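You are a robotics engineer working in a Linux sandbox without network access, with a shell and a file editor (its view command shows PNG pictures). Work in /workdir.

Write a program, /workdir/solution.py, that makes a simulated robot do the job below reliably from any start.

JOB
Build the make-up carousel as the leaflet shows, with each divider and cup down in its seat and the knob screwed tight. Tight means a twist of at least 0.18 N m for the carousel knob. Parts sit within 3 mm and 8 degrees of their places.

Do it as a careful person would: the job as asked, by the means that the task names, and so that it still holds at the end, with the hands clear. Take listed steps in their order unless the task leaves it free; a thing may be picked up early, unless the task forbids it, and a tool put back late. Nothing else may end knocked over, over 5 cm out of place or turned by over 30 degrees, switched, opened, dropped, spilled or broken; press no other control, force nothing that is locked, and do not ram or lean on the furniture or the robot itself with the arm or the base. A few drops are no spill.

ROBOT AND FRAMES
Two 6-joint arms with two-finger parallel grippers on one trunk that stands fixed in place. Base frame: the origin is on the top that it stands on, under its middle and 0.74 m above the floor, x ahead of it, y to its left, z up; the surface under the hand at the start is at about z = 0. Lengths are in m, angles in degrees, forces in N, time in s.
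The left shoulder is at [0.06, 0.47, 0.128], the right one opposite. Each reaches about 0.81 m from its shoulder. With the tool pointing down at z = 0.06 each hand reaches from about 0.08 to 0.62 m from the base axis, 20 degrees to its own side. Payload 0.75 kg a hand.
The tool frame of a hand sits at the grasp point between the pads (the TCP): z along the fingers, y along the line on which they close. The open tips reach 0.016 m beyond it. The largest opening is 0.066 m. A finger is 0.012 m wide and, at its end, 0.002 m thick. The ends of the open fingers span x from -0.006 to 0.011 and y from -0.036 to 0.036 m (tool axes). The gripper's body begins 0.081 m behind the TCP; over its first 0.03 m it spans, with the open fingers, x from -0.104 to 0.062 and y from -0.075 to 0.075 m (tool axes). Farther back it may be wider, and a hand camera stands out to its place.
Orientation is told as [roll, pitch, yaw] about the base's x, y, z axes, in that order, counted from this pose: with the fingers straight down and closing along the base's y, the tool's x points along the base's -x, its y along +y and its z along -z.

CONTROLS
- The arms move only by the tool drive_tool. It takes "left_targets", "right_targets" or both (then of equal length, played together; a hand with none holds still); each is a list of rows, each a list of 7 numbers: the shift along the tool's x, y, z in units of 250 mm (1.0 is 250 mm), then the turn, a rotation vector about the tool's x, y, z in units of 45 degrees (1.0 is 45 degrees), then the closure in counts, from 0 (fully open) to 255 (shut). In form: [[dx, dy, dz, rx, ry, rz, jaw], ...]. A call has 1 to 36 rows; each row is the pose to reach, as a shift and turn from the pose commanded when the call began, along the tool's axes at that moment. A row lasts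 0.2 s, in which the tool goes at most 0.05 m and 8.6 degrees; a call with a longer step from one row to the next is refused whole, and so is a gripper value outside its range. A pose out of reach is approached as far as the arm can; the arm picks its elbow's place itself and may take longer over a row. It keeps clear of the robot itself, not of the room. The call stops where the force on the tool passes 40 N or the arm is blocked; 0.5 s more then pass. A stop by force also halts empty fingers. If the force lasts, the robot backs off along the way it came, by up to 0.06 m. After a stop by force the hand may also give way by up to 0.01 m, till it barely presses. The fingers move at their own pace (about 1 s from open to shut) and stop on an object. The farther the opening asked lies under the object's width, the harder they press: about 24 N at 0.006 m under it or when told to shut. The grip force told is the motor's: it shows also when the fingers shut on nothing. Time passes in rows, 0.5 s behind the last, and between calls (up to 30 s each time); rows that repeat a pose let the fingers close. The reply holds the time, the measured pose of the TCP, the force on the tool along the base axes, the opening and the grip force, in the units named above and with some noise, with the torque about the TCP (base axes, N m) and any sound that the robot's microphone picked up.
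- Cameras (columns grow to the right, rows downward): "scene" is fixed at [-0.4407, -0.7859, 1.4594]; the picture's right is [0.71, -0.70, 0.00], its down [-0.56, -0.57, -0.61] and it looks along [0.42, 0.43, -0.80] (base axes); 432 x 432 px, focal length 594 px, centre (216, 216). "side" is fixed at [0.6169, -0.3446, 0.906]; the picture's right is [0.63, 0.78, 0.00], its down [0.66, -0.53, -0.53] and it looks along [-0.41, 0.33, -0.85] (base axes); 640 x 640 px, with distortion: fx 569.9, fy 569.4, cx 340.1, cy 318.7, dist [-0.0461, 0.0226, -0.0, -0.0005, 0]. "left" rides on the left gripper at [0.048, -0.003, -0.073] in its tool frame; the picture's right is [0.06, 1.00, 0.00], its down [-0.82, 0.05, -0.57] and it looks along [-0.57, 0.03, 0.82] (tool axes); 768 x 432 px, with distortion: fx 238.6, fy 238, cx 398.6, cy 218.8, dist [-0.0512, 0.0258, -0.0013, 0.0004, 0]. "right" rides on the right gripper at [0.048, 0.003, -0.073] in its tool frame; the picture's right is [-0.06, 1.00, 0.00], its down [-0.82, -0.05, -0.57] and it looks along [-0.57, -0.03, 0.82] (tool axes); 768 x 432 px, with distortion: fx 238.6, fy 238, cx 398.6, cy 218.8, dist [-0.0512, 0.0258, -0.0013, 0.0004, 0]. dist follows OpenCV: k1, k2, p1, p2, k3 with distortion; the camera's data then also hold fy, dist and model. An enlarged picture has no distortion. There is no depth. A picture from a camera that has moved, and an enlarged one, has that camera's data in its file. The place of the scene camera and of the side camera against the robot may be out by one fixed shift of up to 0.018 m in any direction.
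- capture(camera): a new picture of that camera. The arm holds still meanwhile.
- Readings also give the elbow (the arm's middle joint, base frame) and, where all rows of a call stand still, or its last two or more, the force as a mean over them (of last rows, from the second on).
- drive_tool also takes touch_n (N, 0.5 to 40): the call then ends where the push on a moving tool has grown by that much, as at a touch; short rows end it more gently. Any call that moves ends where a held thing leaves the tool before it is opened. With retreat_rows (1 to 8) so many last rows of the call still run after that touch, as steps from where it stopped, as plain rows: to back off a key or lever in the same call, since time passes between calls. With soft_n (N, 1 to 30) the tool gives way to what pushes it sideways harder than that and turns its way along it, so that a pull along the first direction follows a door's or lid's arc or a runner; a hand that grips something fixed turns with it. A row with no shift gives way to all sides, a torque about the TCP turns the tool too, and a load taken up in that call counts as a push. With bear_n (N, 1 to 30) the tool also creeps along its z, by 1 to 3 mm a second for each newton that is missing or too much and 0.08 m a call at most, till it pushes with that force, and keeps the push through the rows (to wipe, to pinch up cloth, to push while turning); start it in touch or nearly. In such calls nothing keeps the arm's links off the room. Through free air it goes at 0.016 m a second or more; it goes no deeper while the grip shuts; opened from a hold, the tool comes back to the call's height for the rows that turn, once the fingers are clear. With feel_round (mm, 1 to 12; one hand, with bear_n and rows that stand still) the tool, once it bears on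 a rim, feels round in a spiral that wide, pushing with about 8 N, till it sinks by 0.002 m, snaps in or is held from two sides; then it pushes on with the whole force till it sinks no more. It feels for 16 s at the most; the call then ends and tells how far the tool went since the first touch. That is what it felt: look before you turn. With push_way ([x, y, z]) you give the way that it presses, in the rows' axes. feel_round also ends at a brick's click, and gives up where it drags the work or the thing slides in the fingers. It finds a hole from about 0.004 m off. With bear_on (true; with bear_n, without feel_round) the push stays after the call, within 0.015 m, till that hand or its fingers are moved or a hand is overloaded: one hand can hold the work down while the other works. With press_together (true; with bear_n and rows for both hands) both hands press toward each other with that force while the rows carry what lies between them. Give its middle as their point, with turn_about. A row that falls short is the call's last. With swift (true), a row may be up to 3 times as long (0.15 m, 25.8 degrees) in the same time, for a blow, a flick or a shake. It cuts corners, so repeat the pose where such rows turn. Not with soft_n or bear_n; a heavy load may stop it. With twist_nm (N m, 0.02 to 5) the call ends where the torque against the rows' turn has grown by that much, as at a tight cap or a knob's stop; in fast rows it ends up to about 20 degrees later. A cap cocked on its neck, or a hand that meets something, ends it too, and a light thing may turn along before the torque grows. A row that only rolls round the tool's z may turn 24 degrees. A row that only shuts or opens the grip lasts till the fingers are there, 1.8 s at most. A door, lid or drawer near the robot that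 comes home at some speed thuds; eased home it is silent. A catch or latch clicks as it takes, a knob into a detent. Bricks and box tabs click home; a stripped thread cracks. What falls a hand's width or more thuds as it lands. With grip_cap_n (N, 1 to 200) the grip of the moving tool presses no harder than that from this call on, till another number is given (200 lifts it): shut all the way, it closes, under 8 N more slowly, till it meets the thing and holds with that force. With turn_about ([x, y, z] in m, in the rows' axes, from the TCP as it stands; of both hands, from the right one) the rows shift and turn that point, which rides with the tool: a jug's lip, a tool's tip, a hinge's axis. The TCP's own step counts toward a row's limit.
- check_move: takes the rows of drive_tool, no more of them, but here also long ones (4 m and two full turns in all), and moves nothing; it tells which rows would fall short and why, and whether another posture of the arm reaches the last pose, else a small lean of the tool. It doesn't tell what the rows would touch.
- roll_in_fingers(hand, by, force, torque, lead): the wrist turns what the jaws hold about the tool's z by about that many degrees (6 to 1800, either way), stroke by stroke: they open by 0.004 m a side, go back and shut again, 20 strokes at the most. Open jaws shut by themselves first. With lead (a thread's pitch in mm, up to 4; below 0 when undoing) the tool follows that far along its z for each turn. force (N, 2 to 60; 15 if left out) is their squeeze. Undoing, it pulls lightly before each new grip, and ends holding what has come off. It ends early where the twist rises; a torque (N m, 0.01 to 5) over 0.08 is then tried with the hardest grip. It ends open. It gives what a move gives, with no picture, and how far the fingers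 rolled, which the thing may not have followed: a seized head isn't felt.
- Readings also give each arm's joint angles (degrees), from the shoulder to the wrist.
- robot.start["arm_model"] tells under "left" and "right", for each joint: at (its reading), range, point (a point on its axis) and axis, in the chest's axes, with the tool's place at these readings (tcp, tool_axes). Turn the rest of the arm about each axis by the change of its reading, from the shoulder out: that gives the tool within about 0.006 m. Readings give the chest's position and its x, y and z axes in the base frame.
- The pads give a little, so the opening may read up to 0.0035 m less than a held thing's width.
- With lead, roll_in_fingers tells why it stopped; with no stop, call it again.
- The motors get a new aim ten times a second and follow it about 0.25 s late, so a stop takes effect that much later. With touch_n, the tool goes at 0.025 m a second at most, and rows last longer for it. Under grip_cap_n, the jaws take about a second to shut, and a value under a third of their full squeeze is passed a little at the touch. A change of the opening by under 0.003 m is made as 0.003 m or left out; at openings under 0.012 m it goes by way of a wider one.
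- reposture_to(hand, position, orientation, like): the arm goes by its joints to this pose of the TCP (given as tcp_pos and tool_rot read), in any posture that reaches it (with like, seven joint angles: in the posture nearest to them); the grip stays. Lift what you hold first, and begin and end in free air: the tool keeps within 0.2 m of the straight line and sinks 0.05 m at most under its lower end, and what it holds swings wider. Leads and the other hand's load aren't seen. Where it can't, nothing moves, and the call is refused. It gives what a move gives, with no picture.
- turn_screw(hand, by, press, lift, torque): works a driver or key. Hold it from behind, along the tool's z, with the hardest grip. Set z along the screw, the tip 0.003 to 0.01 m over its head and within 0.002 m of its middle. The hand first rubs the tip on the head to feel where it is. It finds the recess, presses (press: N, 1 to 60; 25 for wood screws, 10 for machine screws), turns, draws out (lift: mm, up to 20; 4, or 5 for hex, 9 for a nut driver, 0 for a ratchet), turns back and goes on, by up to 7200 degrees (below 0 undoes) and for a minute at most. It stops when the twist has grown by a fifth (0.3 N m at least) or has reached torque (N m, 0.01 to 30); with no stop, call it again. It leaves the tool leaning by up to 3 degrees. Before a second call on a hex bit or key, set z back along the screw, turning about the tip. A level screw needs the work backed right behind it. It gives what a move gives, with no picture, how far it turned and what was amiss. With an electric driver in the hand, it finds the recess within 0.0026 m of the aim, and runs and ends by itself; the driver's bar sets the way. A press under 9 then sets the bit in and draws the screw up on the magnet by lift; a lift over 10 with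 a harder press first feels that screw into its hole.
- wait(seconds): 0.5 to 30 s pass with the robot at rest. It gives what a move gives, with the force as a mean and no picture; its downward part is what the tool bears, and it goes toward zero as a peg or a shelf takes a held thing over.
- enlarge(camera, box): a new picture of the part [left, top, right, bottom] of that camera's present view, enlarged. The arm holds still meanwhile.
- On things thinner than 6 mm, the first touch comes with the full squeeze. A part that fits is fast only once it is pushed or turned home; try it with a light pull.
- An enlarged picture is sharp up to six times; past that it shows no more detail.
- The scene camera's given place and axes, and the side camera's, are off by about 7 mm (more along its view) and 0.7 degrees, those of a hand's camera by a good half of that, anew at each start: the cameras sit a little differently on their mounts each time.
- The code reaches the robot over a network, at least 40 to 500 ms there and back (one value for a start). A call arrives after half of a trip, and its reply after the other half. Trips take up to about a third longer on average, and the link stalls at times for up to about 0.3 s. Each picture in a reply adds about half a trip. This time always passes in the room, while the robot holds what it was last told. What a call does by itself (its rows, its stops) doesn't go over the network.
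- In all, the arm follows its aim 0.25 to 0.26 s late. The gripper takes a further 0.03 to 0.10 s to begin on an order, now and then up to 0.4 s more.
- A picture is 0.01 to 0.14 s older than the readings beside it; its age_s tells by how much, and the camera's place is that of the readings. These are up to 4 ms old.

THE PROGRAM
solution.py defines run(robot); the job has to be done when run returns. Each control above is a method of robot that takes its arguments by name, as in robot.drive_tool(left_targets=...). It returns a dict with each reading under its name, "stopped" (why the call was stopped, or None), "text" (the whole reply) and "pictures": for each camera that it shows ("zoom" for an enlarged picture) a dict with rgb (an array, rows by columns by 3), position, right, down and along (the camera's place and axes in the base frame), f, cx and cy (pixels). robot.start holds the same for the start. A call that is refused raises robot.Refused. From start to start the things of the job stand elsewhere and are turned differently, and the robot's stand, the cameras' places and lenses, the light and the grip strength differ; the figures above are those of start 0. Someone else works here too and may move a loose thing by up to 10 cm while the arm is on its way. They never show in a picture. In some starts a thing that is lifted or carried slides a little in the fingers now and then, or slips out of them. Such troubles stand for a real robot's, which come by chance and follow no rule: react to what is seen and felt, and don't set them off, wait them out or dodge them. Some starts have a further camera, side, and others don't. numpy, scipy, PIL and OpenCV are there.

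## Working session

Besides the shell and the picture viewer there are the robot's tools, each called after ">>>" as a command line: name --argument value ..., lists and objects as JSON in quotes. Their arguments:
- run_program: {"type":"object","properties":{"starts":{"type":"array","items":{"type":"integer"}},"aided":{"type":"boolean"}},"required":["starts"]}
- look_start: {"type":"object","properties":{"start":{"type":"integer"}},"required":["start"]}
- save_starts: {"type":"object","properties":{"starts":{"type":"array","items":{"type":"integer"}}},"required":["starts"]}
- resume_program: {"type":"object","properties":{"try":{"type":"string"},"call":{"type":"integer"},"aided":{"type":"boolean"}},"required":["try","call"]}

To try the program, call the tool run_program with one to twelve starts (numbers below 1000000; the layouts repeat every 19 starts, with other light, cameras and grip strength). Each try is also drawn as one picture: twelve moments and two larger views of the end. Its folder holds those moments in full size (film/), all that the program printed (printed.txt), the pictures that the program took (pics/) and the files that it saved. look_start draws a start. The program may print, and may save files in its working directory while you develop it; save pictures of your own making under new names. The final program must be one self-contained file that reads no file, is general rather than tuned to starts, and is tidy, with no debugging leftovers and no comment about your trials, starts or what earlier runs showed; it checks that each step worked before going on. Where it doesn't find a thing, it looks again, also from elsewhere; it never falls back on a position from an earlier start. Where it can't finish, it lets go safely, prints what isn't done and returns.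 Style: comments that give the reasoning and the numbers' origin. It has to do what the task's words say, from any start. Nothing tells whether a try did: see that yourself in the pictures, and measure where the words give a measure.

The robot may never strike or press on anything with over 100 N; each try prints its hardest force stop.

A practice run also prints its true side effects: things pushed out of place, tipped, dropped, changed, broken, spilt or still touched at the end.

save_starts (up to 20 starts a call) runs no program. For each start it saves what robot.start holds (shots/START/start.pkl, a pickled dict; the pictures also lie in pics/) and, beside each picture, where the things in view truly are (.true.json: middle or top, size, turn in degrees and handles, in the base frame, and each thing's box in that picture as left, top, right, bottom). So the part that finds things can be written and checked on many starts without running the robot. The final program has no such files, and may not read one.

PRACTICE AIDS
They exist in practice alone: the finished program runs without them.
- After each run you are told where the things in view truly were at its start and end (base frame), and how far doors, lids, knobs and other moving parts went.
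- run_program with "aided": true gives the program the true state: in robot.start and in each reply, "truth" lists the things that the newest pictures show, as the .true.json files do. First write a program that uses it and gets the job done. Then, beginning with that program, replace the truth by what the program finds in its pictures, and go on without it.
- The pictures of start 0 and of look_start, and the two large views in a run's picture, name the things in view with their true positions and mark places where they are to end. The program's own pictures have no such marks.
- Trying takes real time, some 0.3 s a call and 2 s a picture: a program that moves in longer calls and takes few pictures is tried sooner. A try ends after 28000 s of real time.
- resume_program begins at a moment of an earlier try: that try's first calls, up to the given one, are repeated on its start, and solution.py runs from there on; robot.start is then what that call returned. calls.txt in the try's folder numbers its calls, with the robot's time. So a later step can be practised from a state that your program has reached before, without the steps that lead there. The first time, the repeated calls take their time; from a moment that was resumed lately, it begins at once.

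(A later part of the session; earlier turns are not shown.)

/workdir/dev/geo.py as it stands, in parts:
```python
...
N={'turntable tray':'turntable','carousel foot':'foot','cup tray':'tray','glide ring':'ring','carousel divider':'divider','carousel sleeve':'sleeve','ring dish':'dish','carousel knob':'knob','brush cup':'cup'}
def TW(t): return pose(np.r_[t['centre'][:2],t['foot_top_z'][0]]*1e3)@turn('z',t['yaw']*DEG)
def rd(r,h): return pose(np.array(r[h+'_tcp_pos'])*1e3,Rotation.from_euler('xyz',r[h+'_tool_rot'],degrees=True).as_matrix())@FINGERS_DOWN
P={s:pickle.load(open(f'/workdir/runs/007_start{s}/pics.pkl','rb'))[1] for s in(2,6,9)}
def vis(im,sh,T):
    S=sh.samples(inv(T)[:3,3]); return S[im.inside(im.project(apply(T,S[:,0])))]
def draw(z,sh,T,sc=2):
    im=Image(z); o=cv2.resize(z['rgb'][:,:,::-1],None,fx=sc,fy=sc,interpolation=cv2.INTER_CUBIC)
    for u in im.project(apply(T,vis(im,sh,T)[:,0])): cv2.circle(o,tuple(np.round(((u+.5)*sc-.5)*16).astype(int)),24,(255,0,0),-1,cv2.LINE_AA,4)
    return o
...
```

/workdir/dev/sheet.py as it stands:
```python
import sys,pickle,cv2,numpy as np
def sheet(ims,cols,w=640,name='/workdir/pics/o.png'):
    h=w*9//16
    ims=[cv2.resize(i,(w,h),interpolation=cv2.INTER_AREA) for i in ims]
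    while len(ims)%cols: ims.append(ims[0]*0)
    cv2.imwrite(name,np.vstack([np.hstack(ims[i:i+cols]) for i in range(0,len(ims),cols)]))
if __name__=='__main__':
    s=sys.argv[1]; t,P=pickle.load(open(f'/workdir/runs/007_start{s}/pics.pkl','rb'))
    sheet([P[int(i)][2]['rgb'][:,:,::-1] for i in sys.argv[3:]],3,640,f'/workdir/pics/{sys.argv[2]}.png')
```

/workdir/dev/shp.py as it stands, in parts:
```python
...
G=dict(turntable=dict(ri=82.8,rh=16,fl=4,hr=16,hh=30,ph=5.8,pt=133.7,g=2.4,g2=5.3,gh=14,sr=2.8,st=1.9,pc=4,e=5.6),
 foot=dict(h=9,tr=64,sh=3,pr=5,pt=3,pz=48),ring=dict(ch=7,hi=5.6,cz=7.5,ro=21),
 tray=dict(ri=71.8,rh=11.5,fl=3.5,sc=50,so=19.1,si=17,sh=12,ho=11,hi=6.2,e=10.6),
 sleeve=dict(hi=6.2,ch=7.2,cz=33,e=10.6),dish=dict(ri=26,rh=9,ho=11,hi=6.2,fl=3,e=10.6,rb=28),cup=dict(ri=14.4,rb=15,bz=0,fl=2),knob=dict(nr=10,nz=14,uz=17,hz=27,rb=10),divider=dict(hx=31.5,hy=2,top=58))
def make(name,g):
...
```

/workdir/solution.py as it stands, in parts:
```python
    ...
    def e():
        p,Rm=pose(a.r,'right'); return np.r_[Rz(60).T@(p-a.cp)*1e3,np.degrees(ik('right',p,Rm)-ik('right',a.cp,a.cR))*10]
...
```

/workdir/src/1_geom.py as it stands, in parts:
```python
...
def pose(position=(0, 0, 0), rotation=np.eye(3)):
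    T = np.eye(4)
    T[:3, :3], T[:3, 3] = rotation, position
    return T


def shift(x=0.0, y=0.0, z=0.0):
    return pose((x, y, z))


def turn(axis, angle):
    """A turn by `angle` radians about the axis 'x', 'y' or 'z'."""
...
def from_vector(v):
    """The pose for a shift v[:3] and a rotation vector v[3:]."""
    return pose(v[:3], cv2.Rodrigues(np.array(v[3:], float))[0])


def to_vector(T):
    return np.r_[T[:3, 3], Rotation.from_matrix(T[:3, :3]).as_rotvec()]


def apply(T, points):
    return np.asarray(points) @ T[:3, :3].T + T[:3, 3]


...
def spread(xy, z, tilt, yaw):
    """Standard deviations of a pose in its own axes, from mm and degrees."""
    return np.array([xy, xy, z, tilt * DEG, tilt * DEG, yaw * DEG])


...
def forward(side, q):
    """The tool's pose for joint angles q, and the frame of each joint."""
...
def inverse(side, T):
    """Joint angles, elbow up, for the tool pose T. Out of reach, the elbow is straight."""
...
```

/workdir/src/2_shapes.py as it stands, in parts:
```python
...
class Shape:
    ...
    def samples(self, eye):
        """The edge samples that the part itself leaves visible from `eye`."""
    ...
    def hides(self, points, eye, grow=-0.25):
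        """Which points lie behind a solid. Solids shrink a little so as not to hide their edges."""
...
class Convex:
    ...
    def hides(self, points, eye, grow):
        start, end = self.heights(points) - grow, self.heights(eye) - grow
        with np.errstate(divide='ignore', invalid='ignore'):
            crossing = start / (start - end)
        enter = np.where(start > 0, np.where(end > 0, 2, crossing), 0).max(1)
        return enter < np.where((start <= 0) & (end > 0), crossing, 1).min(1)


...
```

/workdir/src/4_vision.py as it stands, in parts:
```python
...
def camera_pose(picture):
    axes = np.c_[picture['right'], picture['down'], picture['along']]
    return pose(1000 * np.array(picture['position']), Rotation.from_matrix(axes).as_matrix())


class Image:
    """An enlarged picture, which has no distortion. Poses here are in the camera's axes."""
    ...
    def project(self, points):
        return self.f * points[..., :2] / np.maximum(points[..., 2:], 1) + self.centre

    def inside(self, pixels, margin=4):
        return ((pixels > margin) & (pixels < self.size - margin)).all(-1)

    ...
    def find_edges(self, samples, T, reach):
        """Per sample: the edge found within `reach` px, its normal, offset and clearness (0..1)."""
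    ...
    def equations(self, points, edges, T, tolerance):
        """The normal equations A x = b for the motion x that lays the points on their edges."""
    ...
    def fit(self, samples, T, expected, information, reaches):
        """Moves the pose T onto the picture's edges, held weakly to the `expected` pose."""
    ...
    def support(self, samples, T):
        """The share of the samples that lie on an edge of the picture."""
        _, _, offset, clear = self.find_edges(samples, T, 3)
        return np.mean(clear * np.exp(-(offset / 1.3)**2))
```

```bash
cd /workdir/dev; cat > t9.py <<'E'
from geo import *
from sheet import sheet
V=pickle.load(open('V3.pkl','rb'))
G['foot'].update(h=10,tr=67,pr=6,pt=4); G['ring'].update(hi=6.3,ch=7.5)
def samples_idx(sh,eye):
    h=sh.hides; sh.hides=lambda p,e:np.zeros(len(p),bool); S=sh.samples(eye); sh.hides=h; return S
def bundle(name,ks,keys,reaches=(6,4,3,2,2)):
    g=dict(G[name]); ims=[Image(P[s][i][2]) for s,i in ks]; Ts=[V[k][0] for k in ks]; n=len(keys)
    for reach in reaches:
        sh=make(name,g); A=np.zeros((n+6*len(Ts),)*2); b=np.zeros(len(A)); mods=[make(name,{**g,k:g[k]+1e-4}) for k in keys]; sup=[]
        for j,(im,T) in enumerate(zip(ims,Ts)):
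            eye=inv(T)[:3,3]; S=samples_idx(sh,eye); ok=~sh.hides(S[:,0],eye)&im.inside(im.project(apply(T,S[:,0])))
            found,nr,off,clear=im.find_edges(S[ok],T,reach); f=lambda X,T:(im.project(apply(T,X))*nr).sum(1); r0=f(S[ok,0],T); cols=[]
            for m in mods:
                S2=samples_idx(m,eye); cols.append((f(S2[ok,0],T)-r0)/1e-4 if len(S2)==len(S) else 0*r0)
            J=np.array(cols+[(f(S[ok,0],T@from_vector(e*1e-5))-r0)/1e-5 for e in np.eye(6)]).T
            w=clear/(1+(off/(reach/2))**2)**2; ix=np.r_[:n,n+6*j:n+6*j+6]; A[np.ix_(ix,ix)]+=J.T@(J*w[:,None]); b[ix]+=J.T@(w*off)
            I=np.diag(spread(5,2,.5,2)**-2.); A[np.ix_(ix[n:],ix[n:])]+=I; b[ix[n:]]+=I@to_vector(inv(T)@V[ks[j]][1]); sup.append(im.support(S[ok],T))
        A[:n,:n]+=np.eye(n)*3; x=np.linalg.solve(A,b)
        for k,d in zip(keys,x): g[k]+=d
        Ts=[T@from_vector(x[n+6*j:n+6*j+6]) for j,T in enumerate(Ts)]
    print(name,' '.join(f'{k}={g[k]:.2f}±{s:.2f}' for k,s in zip(keys,np.sqrt(np.diag(inv(A))))),'sup',np.array(sup))
    G[name]=g
    for k,T in zip(ks,Ts): V[k]=T,V[k][1]
def refit(name,ks):
    sh=make(name,G[name])
    for k in ks:
        im=Image(P[k[0]][k[1]][2]); T0=V[k][1]; best=(im.support(vis(im,sh,V[k][0]),V[k][0]),V[k][0])
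        for dx,dy in itertools.product((-4,0,4),repeat=2):
            T=T0@shift(dx,dy); T=im.fit(vis(im,sh,T),T,T0,np.diag(spread(5,2,.5,2)**-2.),(16,10,6,4,3,2)); sc=im.support(vis(im,sh,T),T)
            if sc>best[0]: best=sc,T
        V[k]=best[1],T0
for name in G:
    ks=[k for k in V if N[P[k[0]][k[1]][1]['name']]==name]
    for it in range(2):
        if name in('foot','ring'): refit(name,ks)
        if it or name in('foot','ring'): bundle(name,ks,[k for k in G[name] if k not in('sh',) or name!='foot'])
pickle.dump((V,G),open('V4.pkl','wb'))
ims=[]
for s,i in((2,11),(9,20),(2,22),(2,7),(2,40),(9,41),(6,32),(6,36),(2,44),(6,15),(9,13),(9,43)):
    if (s,i) in V: h,t,z,r=P[s][i]; k=N[t['name']]; ims.append(draw(z,make(k,G[k]),V[s,i][0]))
sheet(ims,3,700)
E
time python3 t9.py
```

```text
turntable ri=82.96±0.01 rh=15.40±0.05 fl=3.02±0.06 hr=15.85±0.02 hh=29.42±0.07 ph=5.80±0.58 pt=133.05±0.05 g=2.47±0.01 g2=5.26±0.01 gh=13.58±0.05 sr=2.92±0.02 st=1.99±0.02 pc=4.53±0.03 e=5.78±0.01 sup [0.87 0.92 0.88 0.88 0.91 0.9  0.94 0.88 0.87 0.39 0.9  0.89 0.86 0.93 0.9  0.93 0.92 0.7  0.72 0.73 0.93 0.88 0.89 0.85 0.89 0.88 0.89 0.83 0.89 0.83]
foot h=11.83±0.08 tr=66.27±0.03 pr=5.94±0.02 pt=3.93±0.02 pz=48.00±0.58 sup [0.88 0.86 0.89 0.95 0.9  0.91 0.94 0.87 0.84 0.86 0.89 0.89 0.86 0.9  0.83 0.89 0.86 0.87 0.91 0.86 0.89]
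foot h=11.87±0.08 tr=66.19±0.03 pr=5.93±0.02 pt=3.93±0.02 pz=48.00±0.58 sup [0.88 0.85 0.89 0.95 0.89 0.91 0.94 0.89 0.84 0.87 0.91 0.88 0.84 0.89 0.84 0.88 0.87 0.86 0.9  0.85 0.91]
ring ch=7.47±0.01 hi=6.45±0.01 cz=7.96±0.04 ro=21.00±0.02 sup [0.89 0.88 0.9  0.88 0.83 0.89 0.83 0.91 0.9  0.91 0.89 0.92]
ring ch=7.47±0.01 hi=6.45±0.01 cz=7.96±0.04 ro=21.00±0.02 sup [0.89 0.88 0.9  0.88 0.83 0.89 0.83 0.91 0.9  0.92 0.89 0.92]
tray ri=71.91±0.01 rh=11.35±0.04 fl=2.98±0.05 sc=50.08±0.01 so=19.05±0.01 si=16.58±0.01 sh=12.59±0.04 ho=11.08±0.02 hi=6.18±0.02 e=10.60±0.58 sup [0.84 0.83 0.79 0.78 0.81 0.82 0.73 0.81 0.72 0.84 0.8  0.8  0.84 0.85 0.77 0.75 0.87 0.8 ]
sleeve hi=6.30±0.01 ch=7.33±0.01 cz=33.02±0.03 e=10.49±0.01 sup [0.81 0.92 0.8  0.91 0.82 0.85 0.86 0.86 0.9  0.84]
dish ri=25.89±0.01 rh=9.38±0.02 ho=11.05±0.01 hi=6.28±0.01 fl=3.10±0.04 e=10.48±0.02 rb=27.69±0.03 sup [0.88 0.9  0.84 0.92 0.87 0.91 0.91 0.88 0.89 0.9  0.89 0.91]
cup ri=14.37±0.01 rb=15.00±0.58 bz=0.96±0.10 fl=3.14±0.11 sup [0.95 0.87 0.87 0.92 0.9  0.87 0.97 0.92 0.95 0.87 0.93]
knob nr=10.37±0.07 nz=14.00±0.58 uz=17.14±0.11 hz=28.20±0.11 rb=10.41±0.04 sup [0.89 0.94 0.89 0.91 0.87 0.91 0.9  0.89]
divider hx=31.32±0.12 hy=1.86±0.02 top=57.14±0.29 sup [0.9  0.66 0.84 0.91 0.63 0.77 0.92 0.92 0.78 0.91 0.63 0.84]
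real	0m9.447s
user	0m9.874s
sys	0m0.208s
```

View /workdir/pics/o.png

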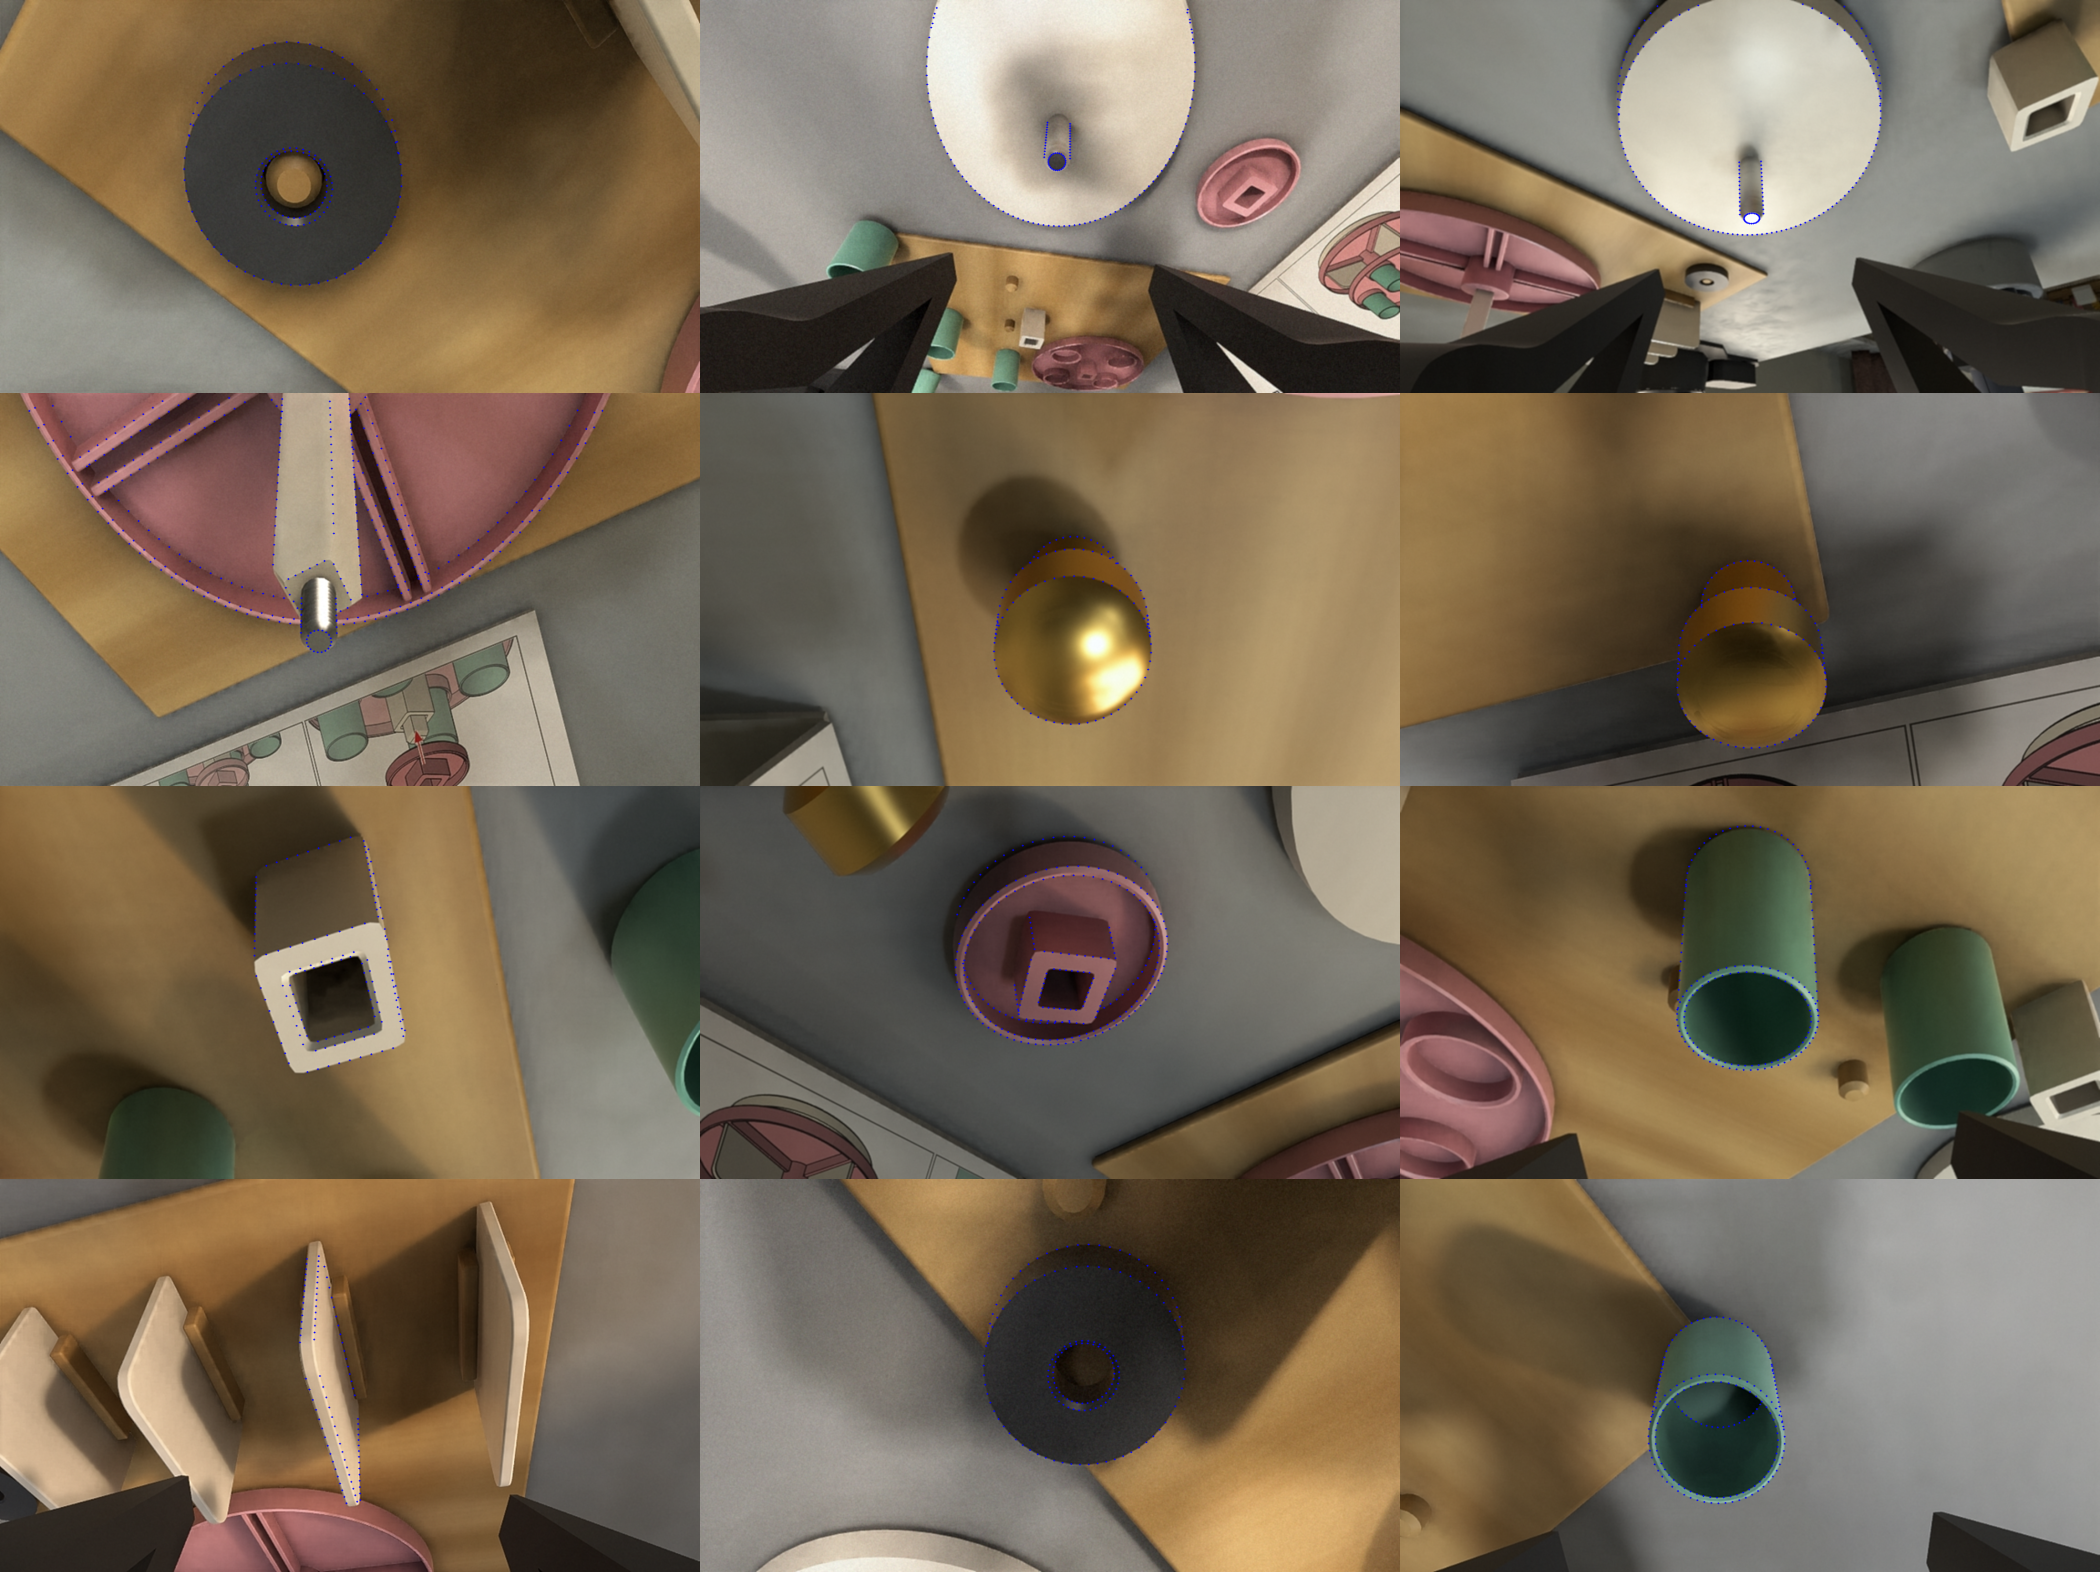

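```bash
cd /workdir/dev; cat > t10.py <<'E'
from geo import *
V,G=pickle.load(open('V4.pkl','rb'))
def joints(h,q):
    T,F=forward(h,q); ax=[f[:3,2 if a=='z' else 1] for f,a in zip(F,'zyyzyz')]; return T,F,ax
def grav(h,q):
    T,F,ax=joints(h,q); el,w=F[2][:3,3],F[3][:3,3]
    M=[(1,(F[1][:3,3]+el)/2,.8),(2,(el+w)/2,.65),(4,apply(T,[0,0,-170]),.15),(5,apply(T,[-12,0,-105]),.6)]
    return np.array([sum(np.cross(c-F[j][:3,3],[0,0,-9.81e-3*m])@ax[j] for k,c,m in M if k>=j) for j in range(6)])
for s in(2,6,9):
  for h in('left','right'):
    obs=[];ids={}
    for (ss,i),(T,_) in V.items():
        hh,t,z,r=P[ss][i]
        if ss!=s or hh!=h or i in(9,7,8): continue
        k=N[t['name']]; sh=make(k,G[k]); im=Image(z); S=vis(im,sh,T)
        if im.support(S,T)<.7: continue
        for _ in range(2): T=im.fit(S,T,T,np.diag(spread(5,5,3,3)**-2.),(3,2))
        A,b=im.equations(S[:,0],im.find_edges(S,T,2),T,1); eye=inv(T)[:3,3]; d=norm(eye); u=eye/d
        Fl=np.zeros((6,6)); Fl[:3,:3]=np.eye(3)*.15**2+np.outer(u,u)*(.15*d/sh.reach/2)**2; Fl[3:,3:]=np.eye(3)*((.1/sh.reach)**2+(.04*DEG)**2)
        if k=='divider': Fl*=9
        if not sh.symmetry: Fl[5,5]=100
        C=inv(A*2+np.eye(6)*1e-3)+Fl; L=np.linalg.cholesky(inv(C)).T
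        Tt=rd(r,h); q=inverse(h,Tt); j=ids.setdefault(tuple(t['centre']),(len(ids),TW(t),k))[0]
        obs.append((q,grav(h,q),inv(Tt)@camera_pose(z),T,L,j,i,k))
    W=[v[1] for v in ids.values()]; no=len(W)
    for mode in('','f','fb','fp','fd','fs','fbp'):
        def res(x,raw=False):
            o=[];e=x[12:54]
            for q,g,M,T,L,j,i,k in obs:
                qq=q+x[:6]+('f' in mode)*e[:6]*g+('p' in mode)*e[6:12]*np.tanh(g/.02)+('s' in mode)*e[12:18]*q
                Tt=pose(SHOULDER[h])@from_vector(e[18:24]*('b' in mode)*[300,300,300,1,1,1])
                for n,(ax,an,ln) in enumerate(zip('zyyzyz',qq,(0,0,UPPER_ARM,FOREARM,0,0))):
                    Tt=Tt@shift(z=ln)
                    if 'd' in mode: Tt=Tt@turn('x',e[24+n])@shift(e[30+n]*200,0,e[36+n]*200)
                    Tt=Tt@turn(ax,an)
                d=to_vector(inv(T)@inv(Tt@shift(z=HAND_LENGTH)@M@from_vector(x[6:12]))@W[j]@from_vector(x[54+6*j:60+6*j])); o.append(d*[1,1,1,57,57,57] if raw else L@d)
            if raw: return np.array(o)
            return np.r_[np.ravel(o),x[:6]/.06,x[6:9]/3,x[9:12]/.007,e/np.r_[.01,.005,.01,.03,.02,.05,[.02]*6,[.02]*6,[.01]*6,[.01]*18],(x[54:].reshape(-1,6)/spread(.3,.15,.05,.3)).ravel()]
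        x=np.zeros(54+6*no); act=np.r_[:12,54:len(x)]
        for c,a,b in(('f',0,6),('p',6,12),('s',12,18),('b',18,24),('d',24,42)):
            if c in mode: act=np.r_[act,12+a:12+b]
        for it in range(4):
            r0=res(x); J=np.array([(res(x+1e-6*np.eye(len(x))[a])-r0)/1e-6 for a in act]).T; x[act]-=np.linalg.lstsq(J,r0,rcond=None)[0]
        print(s,h,f'{mode:4s} chi2 {(res(x)**2).sum():5.0f}/{len(obs)*6}',x[:6]/DEG,x[6:9],*[x[12+a:12+b]/DEG for c,a,b in(('f',0,6),('p',6,12),('s',12,18),('b',18,24)) if c in mode])
E
time python3 t10.py
```

```text
2 left      chi2  1309/114 [-1.38  0.99 -0.87  5.35  1.36 -7.36] [ 1.06 -1.98 -0.81]
2 left f    chi2  1028/114 [-1.44  1.71 -1.51  5.41  1.41 -7.19] [ 1.29 -2.4  -0.69] [ 0.   -0.1   0.1  -0.43 -0.28 -0.15]
2 left fb   chi2   149/114 [-1.49  0.27  0.38  5.26  1.14 -7.43] [ 2.13 -1.19 -2.51] [-0.    0.02 -0.11 -0.28 -0.12  0.02] [ 0.84 -1.18 -0.07  0.54 -0.52 -0.04]
2 left fp   chi2   955/114 [-1.47  1.05 -1.62  5.45  1.43 -7.19] [ 1.28 -2.48 -0.69] [ 0.   -0.07  0.22 -0.43  0.18 -0.09] [-0.    0.43 -0.18 -0.01 -0.15 -0.75]
2 left fd   chi2   311/114 [-1.56  0.06 -0.74  4.91  1.46 -7.41] [ 1.63 -2.78 -0.52] [ 0.    0.01  0.14 -0.34 -0.53  0.11]
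2 left fs   chi2   770/114 [-2.    1.43 -2.81  5.28  0.5  -7.1 ] [ 1.03 -2.46 -1.3 ] [-0.   -0.01  0.26 -0.2   0.26  0.08] [-0.7   0.04  0.41 -0.03  0.63 -0.17]
2 left fbp  chi2   146/114 [-1.46  0.2   0.39  5.25  1.14 -7.44] [ 2.14 -1.16 -2.51] [ 0.    0.01 -0.13 -0.36 -0.12 -0.  ] [-0.    0.08  0.04  0.03  0.01 -0.02] [ 0.82 -1.18 -0.09  0.55 -0.52 -0.04]
2 right      chi2   341/150 [ 1.37  0.29 -0.54 -3.55  0.03  0.58] [-2.91  0.96 -4.17]
2 right f    chi2   272/150 [ 1.38  0.77 -0.78 -3.56  0.15  0.51] [-2.92  0.97 -4.41] [ 0.   -0.06  0.01  0.13  0.16 -0.12]
2 right fb   chi2    48/150 [ 1.01 -0.22 -0.29 -3.61  0.05  0.23] [-3.    0.94 -5.2 ] [-0.   -0.01  0.07  0.26  0.07 -0.05] [-0.05  0.89  0.06 -0.23  0.22  0.03]
2 right fp   chi2   253/150 [ 1.37  0.64 -0.74 -3.54  0.14  0.45] [-2.9   0.98 -4.22] [ 0.   -0.05  0.03  0.13  0.56 -0.13] [ 0.    0.07 -0.08  0.04 -0.07 -1.05]
2 right fd   chi2   151/150 [ 1.39  0.18 -0.36 -3.7  -0.03  0.24] [-2.88  0.66 -4.07] [-0.    0.02  0.06  0.19 -0.12  0.07]
2 right fs   chi2   184/150 [ 1.73  0.54 -1.29 -3.51  0.29  0.3 ] [-2.86  0.99 -4.66] [ 0.    0.01  0.16  0.31 -0.1  -0.05] [-0.41 -0.29  0.04 -0.03 -0.22 -0.13]
2 right fbp  chi2    48/150 [ 1.   -0.21 -0.28 -3.6   0.06  0.23] [-3.    0.96 -5.24] [-0.   -0.    0.07  0.25  0.05 -0.02] [ 0.   -0.02 -0.03 -0.01 -0.01 -0.2 ] [-0.05  0.89  0.04 -0.24  0.21  0.03]
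6 left      chi2   142/108 [ 0.15  0.19 -0.23  0.43  0.93  1.46] [-0.47 -2.03 -2.67]
6 left f    chi2   119/108 [0.15 0.48 0.59 0.43 0.96 1.45] [-0.48 -1.87 -2.9 ] [ 0.   -0.03 -0.3  -0.29  0.09 -0.19]
6 left fb   chi2    61/108 [ 0.01  0.55 -0.08  0.38  0.73  1.32] [-0.42 -2.35 -2.11] [-0.   -0.03  0.04  0.16  0.01 -0.  ] [ 0.28 -0.11  0.36 -0.06 -0.36  0.  ]
6 left fp   chi2   113/108 [0.15 0.42 0.25 0.43 0.96 1.45] [-0.47 -1.91 -2.81] [ 0.   -0.03 -0.2  -0.29  0.21 -0.09] [ 0.    0.05  0.03  0.01 -0.03 -0.71]
6 left fd   chi2    56/108 [ 0.01  0.59 -0.22  0.23  0.87  1.44] [-0.44 -2.33 -2.39] [-0.   -0.07 -0.04 -0.36 -0.06 -0.  ]
6 left fs   chi2    88/108 [ 0.03  0.13 -0.59  0.42  0.8   1.38] [-0.49 -1.87 -2.91] [ 0.    0.05 -0.01  0.03  0.08 -0.11] [-0.12 -0.21  0.17  0.14  0.1  -0.05]
6 left fbp  chi2    60/108 [ 0.01  0.49 -0.04  0.38  0.72  1.31] [-0.42 -2.34 -2.12] [-0.   -0.03  0.03  0.17 -0.   -0.  ] [ 0.    0.05 -0.    0.    0.   -0.01] [ 0.28 -0.11  0.35 -0.07 -0.36  0.  ]
6 right      chi2   311/126 [-0.91 -0.57  0.54  3.15 -0.85  5.51] [-2.86  0.36 -4.51]
6 right f    chi2   217/126 [-0.89 -1.11  0.88  3.07 -0.88  5.49] [-2.94  0.19 -4.01] [ 0.    0.07 -0.06  0.59  0.11 -0.25]
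6 right fb   chi2    57/126 [-0.91 -0.68  0.11  3.13 -0.79  5.48] [-2.33  0.11 -3.43] [0.   0.01 0.02 0.37 0.04 0.03] [-0.33 -0.54  0.08 -0.1   0.39 -0.03]
6 right fp   chi2   199/126 [-0.92 -0.98  0.82  3.1  -0.88  5.47] [-2.88  0.13 -4.05] [-0.    0.07 -0.07  0.65 -0.12 -0.15] [-0.   -0.11  0.09 -0.01  0.08 -1.17]
6 right fd   chi2   112/126 [-1.05  0.07 -0.21  2.99 -0.84  5.52] [-2.67 -0.03 -2.93] [-0.   -0.03  0.04  0.61  0.01 -0.1 ]
6 right fs   chi2   134/126 [-1.39 -0.62  1.19  3.16 -0.62  5.4 ] [-2.57  0.18 -3.44] [ 0.   -0.09 -0.03  0.26  0.04 -0.14] [ 0.46  0.56 -0.2  -0.24 -0.11  0.06]
6 right fbp  chi2    54/126 [-0.9  -0.59  0.15  3.12 -0.79  5.49] [-2.34  0.11 -3.35] [-0.    0.01 -0.    0.28  0.14  0.02] [-0.   -0.07  0.02  0.04 -0.    0.12] [-0.34 -0.54  0.1  -0.09  0.39 -0.03]
9 left      chi2   105/108 [ 0.21 -0.14  0.07 -1.24 -0.67 -0.85] [-0.83  2.19 -2.37]
9 left f    chi2    93/108 [ 0.21 -0.3  -0.09 -1.24 -0.62 -0.86] [-0.84  1.86 -2.12] [-0.    0.02  0.05  0.31  0.17  0.07]
9 left fb   chi2    42/108 [ 0.42 -0.15 -0.12 -1.23 -0.52 -0.86] [-0.81  2.1  -2.08] [ 0.    0.01 -0.04 -0.13 -0.09  0.03] [-0.46  0.09 -0.19 -0.04  0.15  0.01]
9 left fp   chi2    92/108 [ 0.22 -0.26 -0.06 -1.24 -0.62 -0.86] [-0.84  1.85 -2.13] [0.   0.02 0.04 0.33 0.06 0.03] [ 0.   -0.03 -0.01 -0.01  0.02  0.22]
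9 left fd   chi2    36/108 [ 0.39 -0.05 -0.2  -1.07 -0.57 -1.05] [-0.97  1.56 -1.26] [-0.    0.01  0.01  0.12  0.11 -0.04]
9 left fs   chi2    75/108 [ 0.44 -0.12  0.23 -1.24 -0.26 -0.89] [-0.77  1.33 -1.41] [-0.   -0.05 -0.02 -0.12 -0.06  0.01] [ 0.25  0.32 -0.08 -0.24 -0.17  0.04]
9 left fbp  chi2    42/108 [ 0.43 -0.13 -0.11 -1.23 -0.53 -0.87] [-0.82  2.07 -2.06] [-0.    0.01 -0.04 -0.16 -0.03  0.03] [ 0.   -0.01 -0.01 -0.   -0.02  0.27] [-0.47  0.1  -0.17 -0.04  0.16  0.01]
9 right      chi2   348/132 [-0.72 -0.39  0.39  2.87 -0.73 -2.91] [ 2.2   0.21 -9.93]
9 right f    chi2   197/132 [-0.68 -1.19  0.1   2.8  -0.85 -2.84] [ 1.92 -0.13 -9.07] [ 0.    0.08  0.21  0.47 -0.34 -0.02]
9 right fb   chi2    57/132 [-0.83 -0.18 -0.2   2.78 -0.73 -2.88] [ 1.9   0.33 -8.87] [-0.    0.    0.04  0.22 -0.03  0.1 ] [-0.75 -0.37  0.02 -0.08  0.   -0.02]
9 right fp   chi2   195/132 [-0.68 -1.07  0.18  2.81 -0.86 -2.82] [ 1.97 -0.11 -9.09] [ 0.    0.08  0.18  0.5  -0.38 -0.  ] [-0.   -0.12  0.02 -0.    0.03 -0.02]
9 right fd   chi2    67/132 [-0.99  0.12 -0.5   2.86 -0.7  -2.88] [ 1.74 -1.2  -6.94] [-0.   -0.03  0.06  0.16  0.06  0.04]
9 right fs   chi2   100/132 [-1.1  -0.95  2.3   2.73 -0.46 -2.77] [ 1.9   0.15 -8.86] [ 0.    0.03 -0.29 -0.02 -0.25 -0.09] [ 0.53 -0.03 -0.37 -0.05 -0.36  0.17]
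9 right fbp  chi2    55/132 [-0.82 -0.14 -0.22  2.77 -0.73 -2.91] [ 1.88  0.34 -8.82] [-0.    0.    0.04  0.16  0.04  0.04] [-0.   -0.02 -0.02  0.02 -0.02  0.35] [-0.76 -0.39  0.03 -0.07  0.01 -0.02]
real	0m38.183s
user	0m49.618s
sys	0m0.118s
```

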